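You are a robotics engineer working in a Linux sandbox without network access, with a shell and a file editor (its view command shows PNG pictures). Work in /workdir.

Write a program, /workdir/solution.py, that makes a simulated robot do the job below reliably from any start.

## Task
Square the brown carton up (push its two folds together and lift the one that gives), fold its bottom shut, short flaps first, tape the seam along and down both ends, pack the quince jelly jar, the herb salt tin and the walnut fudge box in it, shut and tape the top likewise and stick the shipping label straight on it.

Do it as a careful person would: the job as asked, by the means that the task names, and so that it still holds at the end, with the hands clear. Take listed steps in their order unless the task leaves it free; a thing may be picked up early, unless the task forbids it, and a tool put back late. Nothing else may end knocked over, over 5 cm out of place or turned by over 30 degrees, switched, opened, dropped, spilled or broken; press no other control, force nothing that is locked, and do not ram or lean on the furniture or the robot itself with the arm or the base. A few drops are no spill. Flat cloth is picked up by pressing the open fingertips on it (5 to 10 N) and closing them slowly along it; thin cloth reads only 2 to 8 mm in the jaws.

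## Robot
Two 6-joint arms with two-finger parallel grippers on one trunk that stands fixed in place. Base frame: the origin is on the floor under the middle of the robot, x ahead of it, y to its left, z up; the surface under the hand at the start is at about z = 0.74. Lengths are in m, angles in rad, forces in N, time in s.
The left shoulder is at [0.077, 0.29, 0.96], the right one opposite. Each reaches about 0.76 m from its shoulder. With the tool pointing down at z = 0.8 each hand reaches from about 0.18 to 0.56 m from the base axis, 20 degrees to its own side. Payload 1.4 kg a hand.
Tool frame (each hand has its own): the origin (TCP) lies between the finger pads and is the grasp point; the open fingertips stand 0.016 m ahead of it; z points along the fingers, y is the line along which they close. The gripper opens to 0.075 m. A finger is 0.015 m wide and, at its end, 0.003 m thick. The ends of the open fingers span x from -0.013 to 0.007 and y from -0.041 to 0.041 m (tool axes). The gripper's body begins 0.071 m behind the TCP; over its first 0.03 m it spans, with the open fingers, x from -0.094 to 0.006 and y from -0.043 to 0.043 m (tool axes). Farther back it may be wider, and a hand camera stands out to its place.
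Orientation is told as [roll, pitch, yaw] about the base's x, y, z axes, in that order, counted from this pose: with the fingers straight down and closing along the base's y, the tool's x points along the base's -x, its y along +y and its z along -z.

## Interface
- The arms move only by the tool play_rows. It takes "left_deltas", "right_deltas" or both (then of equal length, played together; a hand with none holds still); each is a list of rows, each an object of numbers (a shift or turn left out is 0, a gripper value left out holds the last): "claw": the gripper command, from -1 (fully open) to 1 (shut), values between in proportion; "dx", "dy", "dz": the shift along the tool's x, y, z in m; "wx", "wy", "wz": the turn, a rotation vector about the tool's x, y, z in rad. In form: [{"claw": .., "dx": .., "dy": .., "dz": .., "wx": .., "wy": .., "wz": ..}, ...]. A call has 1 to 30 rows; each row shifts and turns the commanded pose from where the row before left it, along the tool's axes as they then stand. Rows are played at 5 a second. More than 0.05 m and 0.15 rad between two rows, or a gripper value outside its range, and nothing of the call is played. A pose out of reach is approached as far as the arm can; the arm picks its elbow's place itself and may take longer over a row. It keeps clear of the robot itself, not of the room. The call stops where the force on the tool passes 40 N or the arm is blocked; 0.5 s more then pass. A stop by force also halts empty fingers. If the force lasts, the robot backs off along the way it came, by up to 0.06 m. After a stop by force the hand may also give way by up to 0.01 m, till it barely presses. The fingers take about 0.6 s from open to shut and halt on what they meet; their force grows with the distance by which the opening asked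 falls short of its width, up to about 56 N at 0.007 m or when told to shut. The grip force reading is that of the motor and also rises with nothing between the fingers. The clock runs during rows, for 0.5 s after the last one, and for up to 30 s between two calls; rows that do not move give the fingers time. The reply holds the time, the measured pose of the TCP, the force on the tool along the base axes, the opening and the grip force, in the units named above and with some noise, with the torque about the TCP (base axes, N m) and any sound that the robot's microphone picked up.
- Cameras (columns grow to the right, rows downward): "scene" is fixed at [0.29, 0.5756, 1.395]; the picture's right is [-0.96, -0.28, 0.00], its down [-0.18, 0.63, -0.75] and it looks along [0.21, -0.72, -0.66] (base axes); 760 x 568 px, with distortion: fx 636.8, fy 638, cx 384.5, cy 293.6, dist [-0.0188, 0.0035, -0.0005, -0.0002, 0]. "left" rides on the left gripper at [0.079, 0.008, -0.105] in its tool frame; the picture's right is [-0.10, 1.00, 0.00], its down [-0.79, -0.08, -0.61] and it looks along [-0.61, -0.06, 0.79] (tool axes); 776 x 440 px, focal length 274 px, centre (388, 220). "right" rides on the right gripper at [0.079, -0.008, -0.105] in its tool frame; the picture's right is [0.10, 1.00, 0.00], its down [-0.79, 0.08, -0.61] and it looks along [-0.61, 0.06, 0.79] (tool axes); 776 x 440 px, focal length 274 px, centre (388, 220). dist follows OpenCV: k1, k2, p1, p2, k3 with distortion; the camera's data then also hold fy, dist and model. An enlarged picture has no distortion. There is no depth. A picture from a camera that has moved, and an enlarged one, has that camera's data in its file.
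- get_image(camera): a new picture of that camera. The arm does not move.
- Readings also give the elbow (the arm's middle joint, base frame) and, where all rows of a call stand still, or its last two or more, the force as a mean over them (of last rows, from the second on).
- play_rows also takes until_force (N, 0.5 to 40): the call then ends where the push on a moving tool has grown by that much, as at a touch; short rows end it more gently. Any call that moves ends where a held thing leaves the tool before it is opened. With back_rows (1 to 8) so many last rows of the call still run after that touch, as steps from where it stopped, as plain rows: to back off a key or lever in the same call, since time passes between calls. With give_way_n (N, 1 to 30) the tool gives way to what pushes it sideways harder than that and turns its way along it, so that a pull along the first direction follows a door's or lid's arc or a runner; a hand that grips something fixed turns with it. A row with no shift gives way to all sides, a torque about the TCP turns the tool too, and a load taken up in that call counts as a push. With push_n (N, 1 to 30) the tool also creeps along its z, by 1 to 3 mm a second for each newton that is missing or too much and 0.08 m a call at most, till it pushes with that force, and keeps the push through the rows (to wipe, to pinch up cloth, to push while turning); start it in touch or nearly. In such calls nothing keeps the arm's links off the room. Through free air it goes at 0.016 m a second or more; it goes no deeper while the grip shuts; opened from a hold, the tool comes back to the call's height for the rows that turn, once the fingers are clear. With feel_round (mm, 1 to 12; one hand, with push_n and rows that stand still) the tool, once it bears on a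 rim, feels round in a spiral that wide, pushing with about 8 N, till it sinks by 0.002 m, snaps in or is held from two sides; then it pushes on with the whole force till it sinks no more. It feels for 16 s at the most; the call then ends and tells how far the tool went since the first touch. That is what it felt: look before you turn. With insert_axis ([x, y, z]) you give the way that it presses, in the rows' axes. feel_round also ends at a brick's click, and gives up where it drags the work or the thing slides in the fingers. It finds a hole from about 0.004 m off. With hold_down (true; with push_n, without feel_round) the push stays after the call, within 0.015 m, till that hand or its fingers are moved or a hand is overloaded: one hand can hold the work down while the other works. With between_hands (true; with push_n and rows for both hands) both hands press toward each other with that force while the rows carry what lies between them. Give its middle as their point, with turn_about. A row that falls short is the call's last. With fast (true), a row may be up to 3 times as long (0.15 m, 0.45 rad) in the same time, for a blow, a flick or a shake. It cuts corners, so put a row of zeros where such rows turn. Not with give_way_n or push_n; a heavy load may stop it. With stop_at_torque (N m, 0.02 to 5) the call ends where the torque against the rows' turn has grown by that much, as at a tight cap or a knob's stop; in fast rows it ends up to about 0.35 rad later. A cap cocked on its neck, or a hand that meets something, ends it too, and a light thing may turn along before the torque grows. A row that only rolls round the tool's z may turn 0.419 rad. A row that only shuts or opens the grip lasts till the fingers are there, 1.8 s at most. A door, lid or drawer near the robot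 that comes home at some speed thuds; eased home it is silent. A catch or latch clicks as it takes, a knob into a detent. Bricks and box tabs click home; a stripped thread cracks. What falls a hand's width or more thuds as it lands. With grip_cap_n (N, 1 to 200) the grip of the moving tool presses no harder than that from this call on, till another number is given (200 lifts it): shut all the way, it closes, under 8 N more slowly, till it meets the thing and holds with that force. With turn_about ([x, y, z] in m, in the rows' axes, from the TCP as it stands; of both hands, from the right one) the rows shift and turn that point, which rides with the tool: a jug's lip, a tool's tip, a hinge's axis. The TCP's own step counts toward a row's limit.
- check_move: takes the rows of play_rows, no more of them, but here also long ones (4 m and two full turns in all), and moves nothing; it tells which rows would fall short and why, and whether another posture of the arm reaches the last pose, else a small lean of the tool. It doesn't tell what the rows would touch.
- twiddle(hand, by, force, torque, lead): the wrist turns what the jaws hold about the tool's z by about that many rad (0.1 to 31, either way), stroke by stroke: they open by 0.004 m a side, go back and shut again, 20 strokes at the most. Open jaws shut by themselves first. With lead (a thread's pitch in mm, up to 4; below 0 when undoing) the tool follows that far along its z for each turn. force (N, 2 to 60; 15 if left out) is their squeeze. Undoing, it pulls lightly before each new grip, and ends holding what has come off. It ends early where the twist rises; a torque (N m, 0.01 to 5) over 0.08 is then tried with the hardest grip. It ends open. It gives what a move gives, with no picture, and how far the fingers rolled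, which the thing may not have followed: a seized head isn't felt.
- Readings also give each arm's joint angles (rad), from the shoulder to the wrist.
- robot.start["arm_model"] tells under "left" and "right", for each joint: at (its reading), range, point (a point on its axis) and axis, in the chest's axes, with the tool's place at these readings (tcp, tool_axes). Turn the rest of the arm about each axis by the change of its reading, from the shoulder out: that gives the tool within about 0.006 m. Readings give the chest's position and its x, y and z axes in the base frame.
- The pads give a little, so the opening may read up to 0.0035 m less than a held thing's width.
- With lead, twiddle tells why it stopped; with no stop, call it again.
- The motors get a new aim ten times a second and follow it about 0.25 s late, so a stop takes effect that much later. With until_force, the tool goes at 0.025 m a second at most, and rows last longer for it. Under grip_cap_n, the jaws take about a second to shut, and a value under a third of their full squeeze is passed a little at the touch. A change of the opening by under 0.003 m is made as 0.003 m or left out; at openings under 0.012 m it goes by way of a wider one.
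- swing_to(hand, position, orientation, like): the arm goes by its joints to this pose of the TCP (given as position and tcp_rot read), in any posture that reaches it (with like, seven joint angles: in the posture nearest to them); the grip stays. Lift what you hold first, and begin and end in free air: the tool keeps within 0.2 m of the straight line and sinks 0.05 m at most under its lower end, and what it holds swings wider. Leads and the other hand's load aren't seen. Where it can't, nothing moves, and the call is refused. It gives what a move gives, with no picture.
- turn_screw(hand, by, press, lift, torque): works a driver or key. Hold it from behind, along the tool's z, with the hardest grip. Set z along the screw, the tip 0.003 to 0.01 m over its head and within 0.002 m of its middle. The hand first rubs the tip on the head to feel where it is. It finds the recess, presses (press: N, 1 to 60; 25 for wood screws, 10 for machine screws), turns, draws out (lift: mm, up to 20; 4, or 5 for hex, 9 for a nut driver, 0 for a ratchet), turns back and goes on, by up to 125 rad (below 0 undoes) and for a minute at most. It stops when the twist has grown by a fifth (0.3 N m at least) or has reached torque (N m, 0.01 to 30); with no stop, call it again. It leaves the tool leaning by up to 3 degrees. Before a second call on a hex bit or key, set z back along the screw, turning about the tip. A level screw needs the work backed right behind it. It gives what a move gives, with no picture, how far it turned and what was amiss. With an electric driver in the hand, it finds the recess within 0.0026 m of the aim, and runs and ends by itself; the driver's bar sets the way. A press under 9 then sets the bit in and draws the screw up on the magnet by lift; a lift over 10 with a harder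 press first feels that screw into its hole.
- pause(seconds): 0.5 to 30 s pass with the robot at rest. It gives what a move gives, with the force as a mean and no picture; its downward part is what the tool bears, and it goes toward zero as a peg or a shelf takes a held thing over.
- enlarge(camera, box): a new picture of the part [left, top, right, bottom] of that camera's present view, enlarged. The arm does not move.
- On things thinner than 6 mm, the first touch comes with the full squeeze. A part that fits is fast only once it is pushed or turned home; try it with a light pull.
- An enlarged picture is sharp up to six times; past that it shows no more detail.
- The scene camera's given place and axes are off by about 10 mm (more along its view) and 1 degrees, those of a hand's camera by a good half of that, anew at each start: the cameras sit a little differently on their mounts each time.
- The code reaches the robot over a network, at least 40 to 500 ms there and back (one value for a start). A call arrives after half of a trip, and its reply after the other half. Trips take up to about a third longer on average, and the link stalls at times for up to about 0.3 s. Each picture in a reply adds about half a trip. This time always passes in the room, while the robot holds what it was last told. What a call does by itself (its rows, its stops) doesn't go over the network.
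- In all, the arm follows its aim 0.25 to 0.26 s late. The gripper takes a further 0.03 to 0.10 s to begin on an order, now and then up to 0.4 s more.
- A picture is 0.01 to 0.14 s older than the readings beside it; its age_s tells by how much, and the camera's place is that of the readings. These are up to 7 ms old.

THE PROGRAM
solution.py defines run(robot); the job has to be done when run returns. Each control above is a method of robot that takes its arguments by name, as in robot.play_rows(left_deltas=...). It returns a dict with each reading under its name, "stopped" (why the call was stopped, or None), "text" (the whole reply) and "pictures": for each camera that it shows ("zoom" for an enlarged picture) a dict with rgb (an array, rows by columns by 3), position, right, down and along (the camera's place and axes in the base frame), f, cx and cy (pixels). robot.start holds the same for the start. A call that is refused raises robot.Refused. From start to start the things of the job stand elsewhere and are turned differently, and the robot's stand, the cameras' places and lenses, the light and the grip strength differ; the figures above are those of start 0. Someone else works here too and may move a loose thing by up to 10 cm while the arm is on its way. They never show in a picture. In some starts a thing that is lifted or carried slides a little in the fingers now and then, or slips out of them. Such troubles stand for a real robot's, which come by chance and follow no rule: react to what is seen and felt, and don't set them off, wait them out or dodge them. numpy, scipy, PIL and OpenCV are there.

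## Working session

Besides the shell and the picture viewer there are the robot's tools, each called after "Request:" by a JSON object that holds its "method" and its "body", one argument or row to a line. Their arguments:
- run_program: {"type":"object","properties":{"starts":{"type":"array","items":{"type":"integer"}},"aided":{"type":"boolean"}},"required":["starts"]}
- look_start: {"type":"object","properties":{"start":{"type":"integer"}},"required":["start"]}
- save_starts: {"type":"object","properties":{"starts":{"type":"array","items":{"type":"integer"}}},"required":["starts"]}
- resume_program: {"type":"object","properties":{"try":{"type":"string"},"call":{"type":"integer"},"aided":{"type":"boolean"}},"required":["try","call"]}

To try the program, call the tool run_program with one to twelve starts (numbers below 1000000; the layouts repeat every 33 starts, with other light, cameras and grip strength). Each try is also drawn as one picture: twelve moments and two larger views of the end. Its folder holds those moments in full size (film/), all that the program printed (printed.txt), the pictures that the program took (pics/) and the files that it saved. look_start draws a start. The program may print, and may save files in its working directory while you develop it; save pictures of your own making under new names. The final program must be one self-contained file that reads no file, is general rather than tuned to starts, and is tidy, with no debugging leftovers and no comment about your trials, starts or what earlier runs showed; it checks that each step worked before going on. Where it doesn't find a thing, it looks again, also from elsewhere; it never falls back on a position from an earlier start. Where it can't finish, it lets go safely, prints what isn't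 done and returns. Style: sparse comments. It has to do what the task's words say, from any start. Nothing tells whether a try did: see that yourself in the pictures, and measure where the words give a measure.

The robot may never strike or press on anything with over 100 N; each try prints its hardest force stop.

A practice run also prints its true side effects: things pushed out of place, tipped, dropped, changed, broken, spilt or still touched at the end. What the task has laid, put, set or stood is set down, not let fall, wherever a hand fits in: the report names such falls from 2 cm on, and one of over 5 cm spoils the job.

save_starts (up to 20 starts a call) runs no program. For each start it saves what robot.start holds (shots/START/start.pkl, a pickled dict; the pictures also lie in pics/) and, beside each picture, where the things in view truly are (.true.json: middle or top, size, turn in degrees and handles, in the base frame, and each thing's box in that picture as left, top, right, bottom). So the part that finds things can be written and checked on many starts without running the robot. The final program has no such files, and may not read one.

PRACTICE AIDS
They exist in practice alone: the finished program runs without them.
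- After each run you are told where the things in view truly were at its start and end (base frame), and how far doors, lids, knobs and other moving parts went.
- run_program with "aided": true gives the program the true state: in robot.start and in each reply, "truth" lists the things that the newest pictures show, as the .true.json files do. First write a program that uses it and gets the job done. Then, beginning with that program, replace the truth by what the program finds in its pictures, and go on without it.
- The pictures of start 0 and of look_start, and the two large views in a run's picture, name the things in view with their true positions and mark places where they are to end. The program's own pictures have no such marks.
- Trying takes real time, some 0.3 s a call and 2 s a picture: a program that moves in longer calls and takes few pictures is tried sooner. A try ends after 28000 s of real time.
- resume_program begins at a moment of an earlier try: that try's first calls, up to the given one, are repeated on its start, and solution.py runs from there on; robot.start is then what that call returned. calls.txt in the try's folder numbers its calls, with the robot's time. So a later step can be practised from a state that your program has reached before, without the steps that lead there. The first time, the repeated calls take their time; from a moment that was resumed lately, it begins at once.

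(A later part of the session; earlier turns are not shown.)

```bash
cd /workdir && cat src/h_carton.py && cat tmp/dry.sh tmp/t87.py && ls runs/110_start57 runs/110_start57/film
```

```text
# ---------------------------------------------------------------- squaring up and moving the carton

SPOT = {False: (0.439, -0.176, rad(135)), True: (0.485, -0.203, rad(133))}
SQUARED, TURNED = (0.42, -0.156, rad(124)), (0.425, -0.18, rad(112))
PAD = np.array([.003, -OPEN / 2, .011])
EDGE = EY * (CREASE['front'] + FLAP)
SPLAY = rad(-18)


def beyond_tips(width):
    points = hand_points(width)
    return points[points[:, 2] < -0.012]


def touch_options(point, R, *turns):
    options, cost = variants(R, *turns)
    return pose(options, -options @ point), cost


def on_fold(angle, out=0.0, up=0.0):
    """Where a pad lies on the right wall, next to the fold that gives, in the carton's frame."""
    lean = rad(np.interp(angle, [50, 100], [40, 22]))
    W = Carton(np.eye(4), rad(angle)).wall('right')[0]
    point = apply(W, [np.interp(angle, [15, 50], [.1415, .1285]), -.072, -CARD]) + [out, 0, up]
    return pose(axes([-np.sin(lean), 0, -np.cos(lean)], -EY), point)


def on_strip(y, z):
    return shift([.022, y, z])


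@cache
def pin_options():
    """Ways to pin the lower flap with which the upper flaps swing past the hand, and their costs."""
    pins, cost = touch_options(TIP, axes([.4, .7, -1], -EX), (EX, 4), ([0, .85, .53], 18), (EZ, 12))
    P = apply(shift([.025, -.124, .005]) @ pins, beyond_tips(0))
    flaps = [Carton(np.eye(4), rad(angle)).solids()[str(flap)]
             for angle in range(20, 104, 2) for flap in (BACK, SHORTS[1])]
    free = np.min([distance(flap, P) for flap in flaps], (0, 2)) > 0.0035
    return pins[free], cost[free]


def plan_opening(rig, C):
    """How the left hand pins the lower flap and the right one lifts the fold, and the merit of that."""
    solids, (pins, cost) = rig.solids(without=rig.movable), pin_options()
    strip, push = C @ on_strip(-.117, .004), C[:3, :3] @ [0, 2, -8]
    stages = [(strip, solids, push), (C @ on_strip(-.145, .03), solids)]
    k, merit = rig['left'].best_of(pins, stages, beyond_tips(0), cost)
    if merit < 0.1:
        return None, None, merit
    solids.update(rig['left'].solids(strip @ pins[k], 0, push))
    pads, cost = touch_options(PAD, np.eye(3), (EY, 55), (EZ, 14), (EX, 7))
    stages = [(C @ on_fold(*p), solids) for p in ((2, .01, .035), (2, .014), (18,), (50,), (48, .02, .04), (103,))]
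    j, other = rig['right'].best_of(pads, stages, beyond_tips(OPEN), cost)
    return pins[k], pads[j], min(merit, other)


def plan_slide(rig, C, D):
    """The two hands' poses against the flat carton's folds, in its frame, and their merit."""
    holds, merit = {}, 1
    for hand, x in (('left', -.111), ('right', .256)):
        options, cost = touch_options(TIP, axes([-SIDE[hand] * .25, 0, -1], -EY), (EY, 10), (EX, 45), (EZ, 20))
        stages = [(T @ shift([x + SIDE[hand] * .008, 0, up]),
                   rig.solids(None, rig.movable, flat=Carton(T, FLAT).solids()))
                  for T, up in ((C, .04), (C, 0), (D, 0))]
        k, own = rig[hand].best_of(options, stages, beyond_tips(0), cost, 0.015)
        holds[hand], merit = shift([x, 0, .002]) @ options[k], min(merit, own)
    return holds, merit


def end_on(C):
    """The turn that a flat carton needs if its folds do not lie to the robot's left and right, else 0."""
    askew = wrap(heading(C[:3, 0]) + np.pi / 2)
    return (np.clip(askew, -0.25, 0.25) - askew) * (abs(askew) > 0.65)


def flat_goal(rig):
    """The nearest place for the flat carton at which it can be opened and stood up."""
    C = rig.carton.frame
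    about = end_on(C)
    x, y, turn = grid(np.arange(-2, 5) * .025, np.arange(-4, 2) * .03, rad([-30, -20, -10, 0, 10, 20]))
    costs = np.hypot(np.hypot(x, y), turn * 0.25) * 3
    rim = shell([-.11, -.127, .005], [.255, .127, .005], .03)
    best = (-9, None)
    for k in np.argsort(costs):
        D = shift([x[k], y[k], 0]) @ C @ shift(EX * .07) @ pose(rz(about + turn[k])) @ shift(-EX * .07)
        moved = costs[k] or about
        worth = 0.6 if moved else 1
        if best[0] >= min(worth - costs[k], 0.35):
            break
        if moved and (rig.on_table(apply(D, [[.022, -.14, 0], [.26, -.072, 0]])).min() < 0.005 or
                      rig.room(apply(D, rim), rig.movable).min() < 0.02):
            continue
        merit = plan_opening(rig, D)[2]
        if merit > max(0.1, best[0] + costs[k]):
            merit = min(merit, plan_standing(rig, Carton(D, rad(45)))[0],
                        plan_slide(rig, C, D)[1] if moved and not about else 1)
        if merit > 0.1:
            best = max(best, (min(merit, worth) - costs[k], D), key=lambda pair: pair[0])
    need(best[1] is not None, 'the flat carton lies out of reach')
    return best[1]


def slide_flat(rig, D):
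    C = rig.carton.frame
    holds, merit = plan_slide(rig, C, D)
    need(merit > 0.1, 'the flat carton cannot be slid')

    def both(T, out=0.0, up=0.0):
        return {hand: T @ shift([SIDE[hand] * out, 0, up]) @ holds[hand] for hand in HANDS}

    def squeeze(T, force, down):
        return {hand: T[:3, :3] @ [-SIDE[hand] * force, 0, -down] for hand in HANDS}

    rig.travel(**both(C, .01, .04), jaws=dict.fromkeys(HANDS, 0))
    C = rig.confirm(0.015).frame
    rig.settle(*HANDS)
    rig.expect(*(Carton(D, angle) for angle in sorted({FLAT, rig.carton.angle})))
    rig.move(**both(C, .01), step=.015, pushes=squeeze(C, 0, 1.5))
    for hand in HANDS:
        holds[hand] = raised(holds[hand], rig[hand].now()[2, 3] - rig[hand].aim[2, 3])
    rig.move(**both(C), step=.005, pushes=squeeze(C, 3.5, 1.5))
    rig.press(**squeeze(C, 3.5, .7))  # pressed down harder, the fingertips would jam on the table
    rig.debug('squeezed')
    rig.move(**both(D), step=.01, turn=.03, pushes=squeeze(D, 3.5, .7))
    rig.debug('slid')
    rig.move(**both(D, .01), step=.01, pushes=squeeze(D, 0, 0))
    rig.move(**both(D, .01, .05))
    rig.review()


def twist_flat(rig, D):
    """Two fingertips, pressed on the flat carton, turn it toward the frame D and draw it along."""
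    C, H = rig.carton.frame, {}
    way = inv(C) @ between(C, D, min(1, 1 / gap(C, D)[1]))
    way = np.array([between(np.eye(4), way, part) for part in np.linspace(0, 1, 5)])
    across, frames = (C @ way[2])[1, :3], [raised(C, .04), C, C @ way[-1]]
    for hand in HANDS:
        point, lean = shift([.07, 0, .01] + SIDE[hand] * 0.1 * across), unit(-SIDE[hand] * 0.3 * across - EZ)
        stages = [(T @ point, {**rig.solids(without=['carton']), **(rig['left'].solids(T @ H['left'], 0) if H else {})})
                  for T in frames]
        H[hand] = point @ rig[hand].choose('turn the flat carton', stages, lambda R: np.arccos(R[:, :, 2] @ lean) * 2)

    def both(T):
        return {hand: T @ H[hand] for hand in HANDS}

    rig.travel(**both(frames[0]), jaws=dict.fromkeys(HANDS, 0))
    C = rig.confirm(0.015).frame
    rig.expect(*(Carton(T, FLAT) for T in C @ way[::-1]))
    rig.move(**both(C), step=0.01)
    rig.press(**dict.fromkeys(HANDS, -EZ * 4))
    rig.debug('pressed')
    rig.together(both(C @ way[1:]), 0.008)
    rig.debug('twisted')
    rig.press(**dict.fromkeys(HANDS, 0 * EZ))
    rig.move(**both(raised(C @ way[-1], 0.04)))
    rig.travel(**REST)
    rig.review()


def pin_flap(rig, c, pin):
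    """Sets the left fingertips on the strip of the lower flap that the upper one leaves bare."""
    C, ajar = c.frame, c.angle > rad(5)
    y, too_far, lowest = -.1225 if ajar else -.127, 0.0, 0.0035
    for _ in range(8):
        rig.move(left=C @ on_strip(y - .008, .02) @ pin, pushes={'left': 0 * EZ}, step=.015)
        rig.move(left=[C @ on_strip(y - .001, .011) @ pin, C @ on_strip(y, .004) @ pin], step=.005)
        rig.press(left=C[:3, :3] @ [0, 1, -3])
        T = rig['left'].now()
        miss = 0 if ajar else short_of_flap(rig.view('left'), C, apply(T, FINGER_ENDS.mean(0))) - 0.0034
        rig.debug(f'pin {y:.4f} {miss:.4f}')
        height = apply(inv(C) @ T, TIP)[2]
        lowest = min(lowest, height)
        if height > lowest + 0.0055:  # on top of the upper flap
            too_far, y = y, y - np.clip(-0.7 * miss, 0.002, 0.01)
        elif abs(miss) < 0.002 or (miss < 0.0042 and too_far - y < 0.0026):
            rig.press(left=C[:3, :3] @ [0, 3, -8])
            return
        else:
            y = min(y + np.clip(0.7 * miss, -0.008, 0.008), too_far - 0.002 if miss < 0.0042 else 0)
    raise Failed('the lower flap cannot be pinned')


def open_up(rig):
    """Pins the lower flap, pushes the right fold toward the left one and lifts it till the walls give."""
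    c, first = rig.carton, np.degrees(rig.carton.angle)
    pin, pad, merit = plan_opening(rig, c.frame)
    need(merit > 0.1, 'the flat carton lies out of reach')
    rig['right'].point = PAD
    rig.travel(left=c.frame @ on_strip(-.145, .035) @ pin, right=c.frame @ on_fold(first, .01, .035) @ pad,
               jaws={'left': 0, 'right': OPEN})
    C = rig.confirm(0.015).frame
    pin_flap(rig, rig.carton, pin)
    pinned_at = rig['left'].now()

    def fold(places, step, push=(0, 0, 0)):
        rig.move(right=[C @ on_fold(*np.atleast_1d(place)) @ pad for place in places], step=step, turn=.1,
                 pushes={'right': C[:3, :3] @ push})

    rig.expect(*(Carton(C, angle) for angle in (rad(45), FLAT, rad(10), rad(25))))
    fold([(first, .016, .015)], .01)
    rig.settle('right')
    fold([(first, .014)], .01, (0, 0, -2.5 * (first < 5)))
    fold([(first, .002)], .005, (-3.5, -.7, -2))
    rig.debug('touch')
    angle = first
    for last in [stop for stop in (18, 36, 58, 103) if stop > first + 5]:
        fold(np.arange(angle + 1, last + 1), *((.008, (-4, -.8, 1)) if angle == first else (.02, (-1.5, -.7, 0))))
        rig.debug(f"{last} {gap(rig['left'].now(), pinned_at)[0]:.4f} {gap(rig['right'].now(), rig['right'].aim)[0]:.4f}")
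        angle = last
        held = gap(rig['left'].now(), pinned_at)[0] < 0.011 and gap(rig['right'].now(), rig['right'].aim)[0] < 0.024
        if not held:
            break
    rest = 48 if held and angle > 90 else first
    fold([*((t, .004) for t in np.linspace(angle * 0.92, rest, 7)), (rest, .025, .01), (rest, .025, .05)], .025)
    rig.debug('eased')
    rig.press(left=0 * EZ)
    rig.move(left=C @ on_strip(-.155, .04) @ pin)
    rig.debug('unpinned')
    rig['right'].point = TIP
    rig.believe(rig.outcomes[0])
    rig.travel(left=REST['left'])
    rig.review()


def slanted(slant, side):
    """The tool's axes with the jaws astride a flap, coming in over its free edge at a slant."""
    z = np.c_[np.sin(rad(slant)), -np.cos(rad(slant)), 0 * slant]
    y = side[:, None] * EZ
    return np.stack([np.cross(y, z), y, z], -1)


def pinches(slants, places, depth):
    """Ways to take a flap by its faces, in the flap's frame, with the slant and the place of each."""
    slant, place, side = grid(slants, places, (-1, 1))
    tips = np.c_[place, 0 * place + FLAP - depth, 0 * place]
    holds = pose(slanted(slant, side), tips) @ shift(-TIP)
    card = apply(inv(holds), shell([-.1, 0, 0], [.1, FLAP, 0], .01))
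    free = np.min([distance(solid, card) for solid in palm_solids(np.eye(4), -.066)], (0, 2)) > 0.006
    return holds[free], slant[free], place[free]


def pinched(rig, *hands):
    need(min(rig[hand].width for hand in hands) > 0.0008, 'a flap is not between the fingers')


def tilted(E, degrees):
    """The carton's frame when it is tilted about the far edge of its lowest flap, which lies at E."""
    return E @ pose(rx(-rad(degrees))) @ shift(-EDGE)


def astride(F, degrees, aside):
    """A flap's frame, tipped outward about its free edge and shifted to its outer side."""
    return F @ shift(EY * FLAP) @ pose(rx(-rad(degrees))) @ shift([0, -FLAP, -aside])


def rising(c, lift, askew):
    """The states of the half-open carton on its way from lying to standing at the work spot."""
    goal = standing(*np.add(SPOT[False], [0, 0, rad(askew)]), c.angle)
    first, last = c.frame @ shift(EDGE), goal.frame @ shift(EDGE) @ pose(rx(np.pi / 2))
    way = [(0, 34, 0, .5), (.05, 38, .6, 1), (.25, 45, 1, 1), (.5, 52, 1, 1), (.75, 62, 1, 1), (1, 72, .5, 1),
           (1, 78, 0, .5), (1, 90, 0, .1)]
    return [c.but(tilted(raised(between(first, last, t), up * lift), tilt), flaps={BACK: SPLAY * hanging})
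            for t, tilt, up, hanging in way]


def before_flap(c, pitch):
    return shift(EZ * .015 - c.frame[:3, 1] * .035) @ astride(c.flap(*BACK), pitch, .022)


def plan_standing(rig, c, askews=(0,)):
    """The merit of the right hand's best hold on the upper long flap, that hold, its pitch, and the carton's way."""
    holds, slant, place = pinches(range(-56, 57, 8), (-.06, -.03, 0, .03, .06), 0.035)
    around, best = rig.solids(without=rig.movable), (-9, None, None, None)
    for askew, lift, pitch in zip(*grid(askews, (.03, .06, .09), (40, 52))):
        way, extra = rising(c, lift, askew), lift + 0.005 * (pitch + askew) - 0.23
        stages = [(T, {**around, **s.solids([BACK])})
                  for T, s in ((before_flap(c, pitch), c), *((s.flap(*BACK), s) for s in way))]
        k, merit = rig['right'].best_of(holds, stages, hand_points(.02), abs(place) * 2 + abs(slant) * .002)
        merit = min(merit, rig.room(np.vstack([s.points() for s in way]), rig.movable).min() / 0.025)
        best = max(best, (merit - extra, holds[k], pitch, way), key=lambda plan: plan[0])
        if merit > 0.7:
            break
    return best


def stand_up(rig):
    """The right hand takes the half-open carton by its upper long flap and stands it bottom up."""
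    c = rig.carton
    merit, H, pitch, way = plan_standing(rig, c, (0, 20, 40))
    need(merit > -0.1, 'the right hand finds no way to stand the carton up')
    A = astride(c.flap(*BACK), pitch, .022) @ H
    rig.travel(right=before_flap(c, pitch) @ H, jaws={'right': OPEN})
    rig.confirm()
    rig.expect(way[-1], c)
    rig.move(right=A, step=.015)
    skews = np.linspace(pitch, 0, 7)
    widths = 0.035 * np.sin(rad(skews)) + 0.004
    path = [astride(c.but(tilted(c.frame @ shift(EDGE), .7 * (pitch - skew))).flap(*BACK, -rad(.3 * (pitch - skew))),
                    skew, (width - 0.004) / 2) @ H for skew, width in zip(skews, widths)]
    rig.play({'right': [between(A, path[0], .5), path[0], path[0], *path, path[-1], path[-1]]},
             {'right': [widths[0] + .004] * 3 + [*widths[1:-1], 0]})
    pinched(rig, 'right')
    poses = [s.flap(*BACK) @ H for s in way]
    for part in (poses[1:6], poses[6:]):
        rig.move(right=part, step=.022)
    rig.settle('right', tries=1)
    rig.debug('stood')
    rig.grip('right', [.01, .03, .05], 5)
    rig.debug('let go')
    rig.move(right=raised(poses[-1], 0.012) @ shift(-EZ * 0.06))
    rig.review()


def square_up(rig, most=152):
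    """Both hands take a long flap and push the two sharp folds together, past square, so that it stays square."""
    c, flaps = rig.carton, {'right': BACK, 'left': FRONT}
    holds, slant, place = pinches(range(-48, 49, 8), (-.06, -.03, 0, .03, .06), 0.035)

    def sheared(angle, up=0.006):
        s = standing(*SQUARED, rad(angle))
        return s.but(raised(s.frame, up), flaps=dict.fromkeys(flaps.values(), SPLAY))

    states = [c.but(raised(c.frame, 0.006), flaps=dict.fromkeys(flaps.values(), SPLAY)), sheared(95), sheared(most)]
    H = {}
    for hand, flap in flaps.items():
        stages = []
        for s, out in ((states[0], .04), *((s, 0) for s in states)):
            other = rig['right'].solids(s.flap(*BACK) @ H['right'], .02) if H else {}
            stages.append((s.flap(*flap) @ shift(EY * out), {**rig.solids(carton=s.solids([flap])), **other}))
        H[hand] = holds[rig[hand].select('square the carton', holds, stages, hand_points(.02),
                                         abs(place) * 2 + abs(slant) * .002)]

    def both(states):
        return {hand: [s.flap(*flap) @ H[hand] for s in states] for hand, flap in flaps.items()}

    A = {hand: astride(c.flap(*flap), np.degrees(c.flaps.get(flap, 0) - SPLAY), 0) @ H[hand]
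         for hand, flap in flaps.items()}
    rig.travel(**{hand: T @ shift(-EZ * .055) for hand, T in A.items()}, jaws=dict.fromkeys(HANDS, .06))
    rig.confirm(0.012)
    rig.expect(standing(*SQUARED, rad(88)).folded(-6, -6))
    rig.move(**A, step=.02)
    rig.together(both([states[0].but(c.frame)]), jaws=dict.fromkeys(HANDS, 0))
    rig.press(2, left=0 * EZ)
    pinched(rig, *HANDS)
    rig.together(both([states[0], *map(sheared, np.linspace(np.degrees(c.angle) + 10, most, 11))]), .02)
    rig.call('pause', seconds=4)
    rig.debug('sheared')
    rig.together(both([*map(sheared, np.linspace(most, 88, 6)), sheared(88, 0)]), .02)
    rig.play({hand: [rig[hand].aim] * 3 for hand in HANDS}, dict.fromkeys(HANDS, .05))
    rig.move(**{hand: raised(rig[hand].aim, .012) @ shift(-EZ * .075) for hand in HANDS})
    rig.review()


def off_corner(normals):
    """A cost for each way, in the tool's axes, to press on a wall: only a pad's corner both grips and lets it swing."""
    x, _, z = normals.T
    return 0.3 * np.abs(np.arccos(z) - rad(55)) + 4 * np.maximum(0, np.maximum(x - .75, z - .72))


def turn_over(rig):
    """Two fingertips lift the carton by its ends and roll it toward its heavy, shut side."""
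    c, lid = rig.carton, rig.carton.lid()
    first = lid[2, 2] > 0.5
    pivot = apply(lid, [0, 0, -.079])
    start, end = planar(*pivot[:2], heading(lid[:3, 0]), pivot[2]), planar(*TURNED, .821)
    way = [(0, pivot[2], 0, 0), (.15, .875, 10, 10), (.5, .9, 36, 36), (1, .89, 65, 65), (1, end[2, 3], 65, 90)]
    frames = [between(start, end, t) for t, *_ in way]
    frames = [raised(P, z - P[2, 3]) for P, (_, z, *_) in zip(frames, way)]
    H = {}
    for hand in HANDS:
        inward = EX * SIDE[hand]
        F = shift(-inward * (LONG / 2 + CARD))
        stages = [(start @ shift(-inward * .02) @ F, rig.solids())]
        for P, (*_, turn, roll) in zip(frames, way):
            T = P @ pose(rx(rad(turn))) @ F
            body = c.but(P @ pose(rx(rad(roll))) @ inv(start) @ c.frame).solids()
            stages.append((T, rig.solids(carton=body), P[:3, :3] @ inward * 7))
        H[hand] = F @ rig[hand].choose('turn the carton over', stages, lambda R: off_corner(inward @ R))

    def both(P, turn, out=0.0):
        return {hand: P @ pose(rx(rad(turn)), -EX * SIDE[hand] * out) @ H[hand] for hand in HANDS}

    def squeeze(P, force, up=0.0):
        return {hand: P[:3, 0] * SIDE[hand] * force + EZ * up for hand in HANDS}

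    rig.travel(**both(start, 0, .02), jaws=dict.fromkeys(HANDS, 0))
    rig.confirm()
    on_side, shut = (c.but(end @ pose(rx(rad(roll))) @ inv(start) @ c.frame) for roll in (90 * first, 0))
    rig.expect(standing(*TURNED, upright=True), on_side.resting(), shut.resting())
    rig.move(**both(start, 0, .004), step=.01)
    rig.settle(*HANDS)
    rig.move(**both(start, 0), step=.005, pushes=squeeze(start, 7))
    for P, (*_, turn, roll) in zip(frames[1:], way[1:]):
        rig.together(both(P, turn), .015, .09, pushes=squeeze(P, 7, .6 * (roll < 90)))
        rig.debug(f'turn {roll}')
    rig.press(**squeeze(end, 0))
    rig.move(**both(end, 65, .03), step=.012)
    rig.things['carton'] = {**rig.outcomes[0].solids(), 'side': box(end, [-.11, -.11, -.1], [.11, .11, .075])}
    rig.travel(**REST)
    rig.review()


def turned_over(rig):
    """Whether the carton stands upright. Its outline is the same either way up, so the tape has to tell."""
    c = rig.carton
    if abs(c.frame[2, 1]) > 0.7:
        place = (*c.middle()[:2], heading(c.frame[:3, 0]), c.angle)
        bottom_up = standing(*place).folded(90, 90, 90)
        cover = tape_cover(rig.views, bottom_up.lid(), np.arange(-.08, .081, .01))
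        if np.isfinite(cover) and c.upright() == (cover > 0.5):
            rig.believe(bottom_up if cover > 0.5 else standing(*place, True))
    return rig.carton.upright()


def at_spot(c, spot, within=0.014, degrees=4.5):
    x, y, yaw = spot
    return np.linalg.norm(c.middle()[:2] - [x, y]) < within and abs(wrap(heading(c.frame[:3, 0]) - yaw)) < rad(degrees)


def lead(rig, flaps, way):
    """A hand takes one of these long flaps, and by it leads the carton through the given states."""
    c, plans = rig.carton, []
    holds, slant, place = pinches(range(-80, 81, 8), (-.07, -.04, -.02, 0, .02, .04, .07), .03)
    cost = abs(slant) * .003 + abs(place) * 3
    for hand, flap in (('right', BACK), ('right', FRONT), ('left', FRONT), ('left', BACK)):
        if flap in flaps:
            off = holds @ shift(-EZ * 0.045) if bend_of(c, flap) > 20 else shift(EY * 0.045) @ holds
            steps = [(c, off, []), *((s, holds, [flap]) for s in (c, *way)), (way[-1], off, [])]
            stages = [(s.flap(*flap), rig.solids(carton=s.solids(held))) for s, _, held in steps]
            k, merit = rig[hand].best_of(np.array([H for _, H, _ in steps]), stages, hand_points(.04), cost)
            plans.append((min(merit, 0.4), hand, [s.flap(*flap) @ H[k] for s, H, _ in steps]))
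    merit, hand, path = max(plans, key=lambda plan: plan[0])
    need(merit > 0.1, 'no hand finds a way to take the carton by a flap')
    rig.travel(**{other_of(hand): REST[other_of(hand)]})
    rig.travel(**{hand: path[0]}, jaws={hand: 0.05})
    rig.confirm(0.012)
    rig.expect(way[-1])
    rig.move(**{hand: path[1]}, step=0.02)
    rig.settle(hand)
    rig.grip(hand, [.03, .015, .005, 0], 5)
    pinched(rig, hand)
    rig.move(**{hand: path[2:-1]}, step=0.015, turn=0.07)
    rig.settle(hand)
    rig.grip(hand, 0.04, 4)
    rig.move(**{hand: path[-1]})
    rig.review()


def shift_carton(rig, spot):
    c = rig.carton
    goal = standing(*spot, c.angle, c.upright()).frame
    lead(rig, (FRONT, BACK), [c.but(raised(between(c.frame, goal, t), 0.003 * (t < 1))) for t in (.2, .8, 1)])


def splay(rig, flap):
    """Bends a long flap outward, off the way of the short ones."""
    lead(rig, [flap], [rig.carton.but(flaps={flap: rad(angle)}) for angle in (-12, -24, -6)])
#!/bin/bash
# dry.sh "range(11)" [layouts...]
cd /workdir; export SKIP="low l square,low r fold,low l bend,gun[ 360 -660]30,low r take the gun"; SEED=${SEED:-1} timeout 560 python tmp/dall.py "$@" 2>&1 | cut -c1-${W:-220}
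import sys,os; os.environ['DRY']='1'; os.environ.setdefault('SEED','1'); sys.path.insert(0,'/workdir/dev')
from dry import Dummy
from lab import *
import lab,traceback
OPT['quiet']=True
o=lab.route
def r(arm,start,goal,points,solids,room=.022):
    p=o(arm,start,goal,points,solids,room)
    if p is None:
        print('NO ROUTE',arm.hand,[f.name for f in traceback.extract_stack()[-7:-1]])
        for q in (start,goal): print(mm(arm.tool(q)[:3,3]),{k:round(float(d)*1000) for k,v in solids.items() if (d:=arm.clearance(q[None],points,{k:v})[0])<.02})
    return p
lab.route=r
try: start(Dummy(int(sys.argv[1])),eval(sys.argv[2]))
except Exception as e: print(repr(e), [f'{f.name}:{f.lineno}' for f in traceback.extract_tb((e.__context__ or e).__traceback__)][-6:])
runs/110_start57:
calls.txt
film
film.png
fit_063.pkl
fit_074.pkl
fit_091.pkl
fit_102.pkl
fit_118.pkl
fit_129.pkl
fit_145.pkl
fit_156.pkl
fit_172.pkl
fit_183.pkl
fit_199.pkl
fit_210.pkl
fit_233.pkl
fit_250.pkl
fit_261.pkl
fit_277.pkl
fit_288.pkl
fit_304.pkl
fit_315.pkl
fit_338.pkl
fit_361.pkl
fit_384.pkl
fit_407.pkl
fit_430.pkl
fit_453.pkl
joints.pkl
log.txt
mark_half.pkl
mark_s0.pkl
mark_s1.pkl
pics
printed.txt
see_047.pkl
see_059.pkl
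see_077.pkl
see_087.pkl
see_105.pkl
see_114.pkl
see_132.pkl
see_141.pkl
see_159.pkl
see_168.pkl
see_186.pkl
see_195.pkl
see_213.pkl
see_230.pkl
see_236.pkl
see_246.pkl
see_264.pkl
see_273.pkl
see_291.pkl
see_300.pkl
see_318.pkl
see_334.pkl
see_341.pkl
see_357.pkl
see_364.pkl
see_380.pkl
see_387.pkl
see_403.pkl
see_410.pkl
see_426.pkl
see_433.pkl
see_449.pkl
solution.py

runs/110_start57/film:
00_0s.png
01_57s.png
02_104s.png
03_203s.png
04_284s.png
05_391s.png
06_473s.png
07_575s.png
08_644s.png
09_716s.png
10_799s.png
11_912s.png
```

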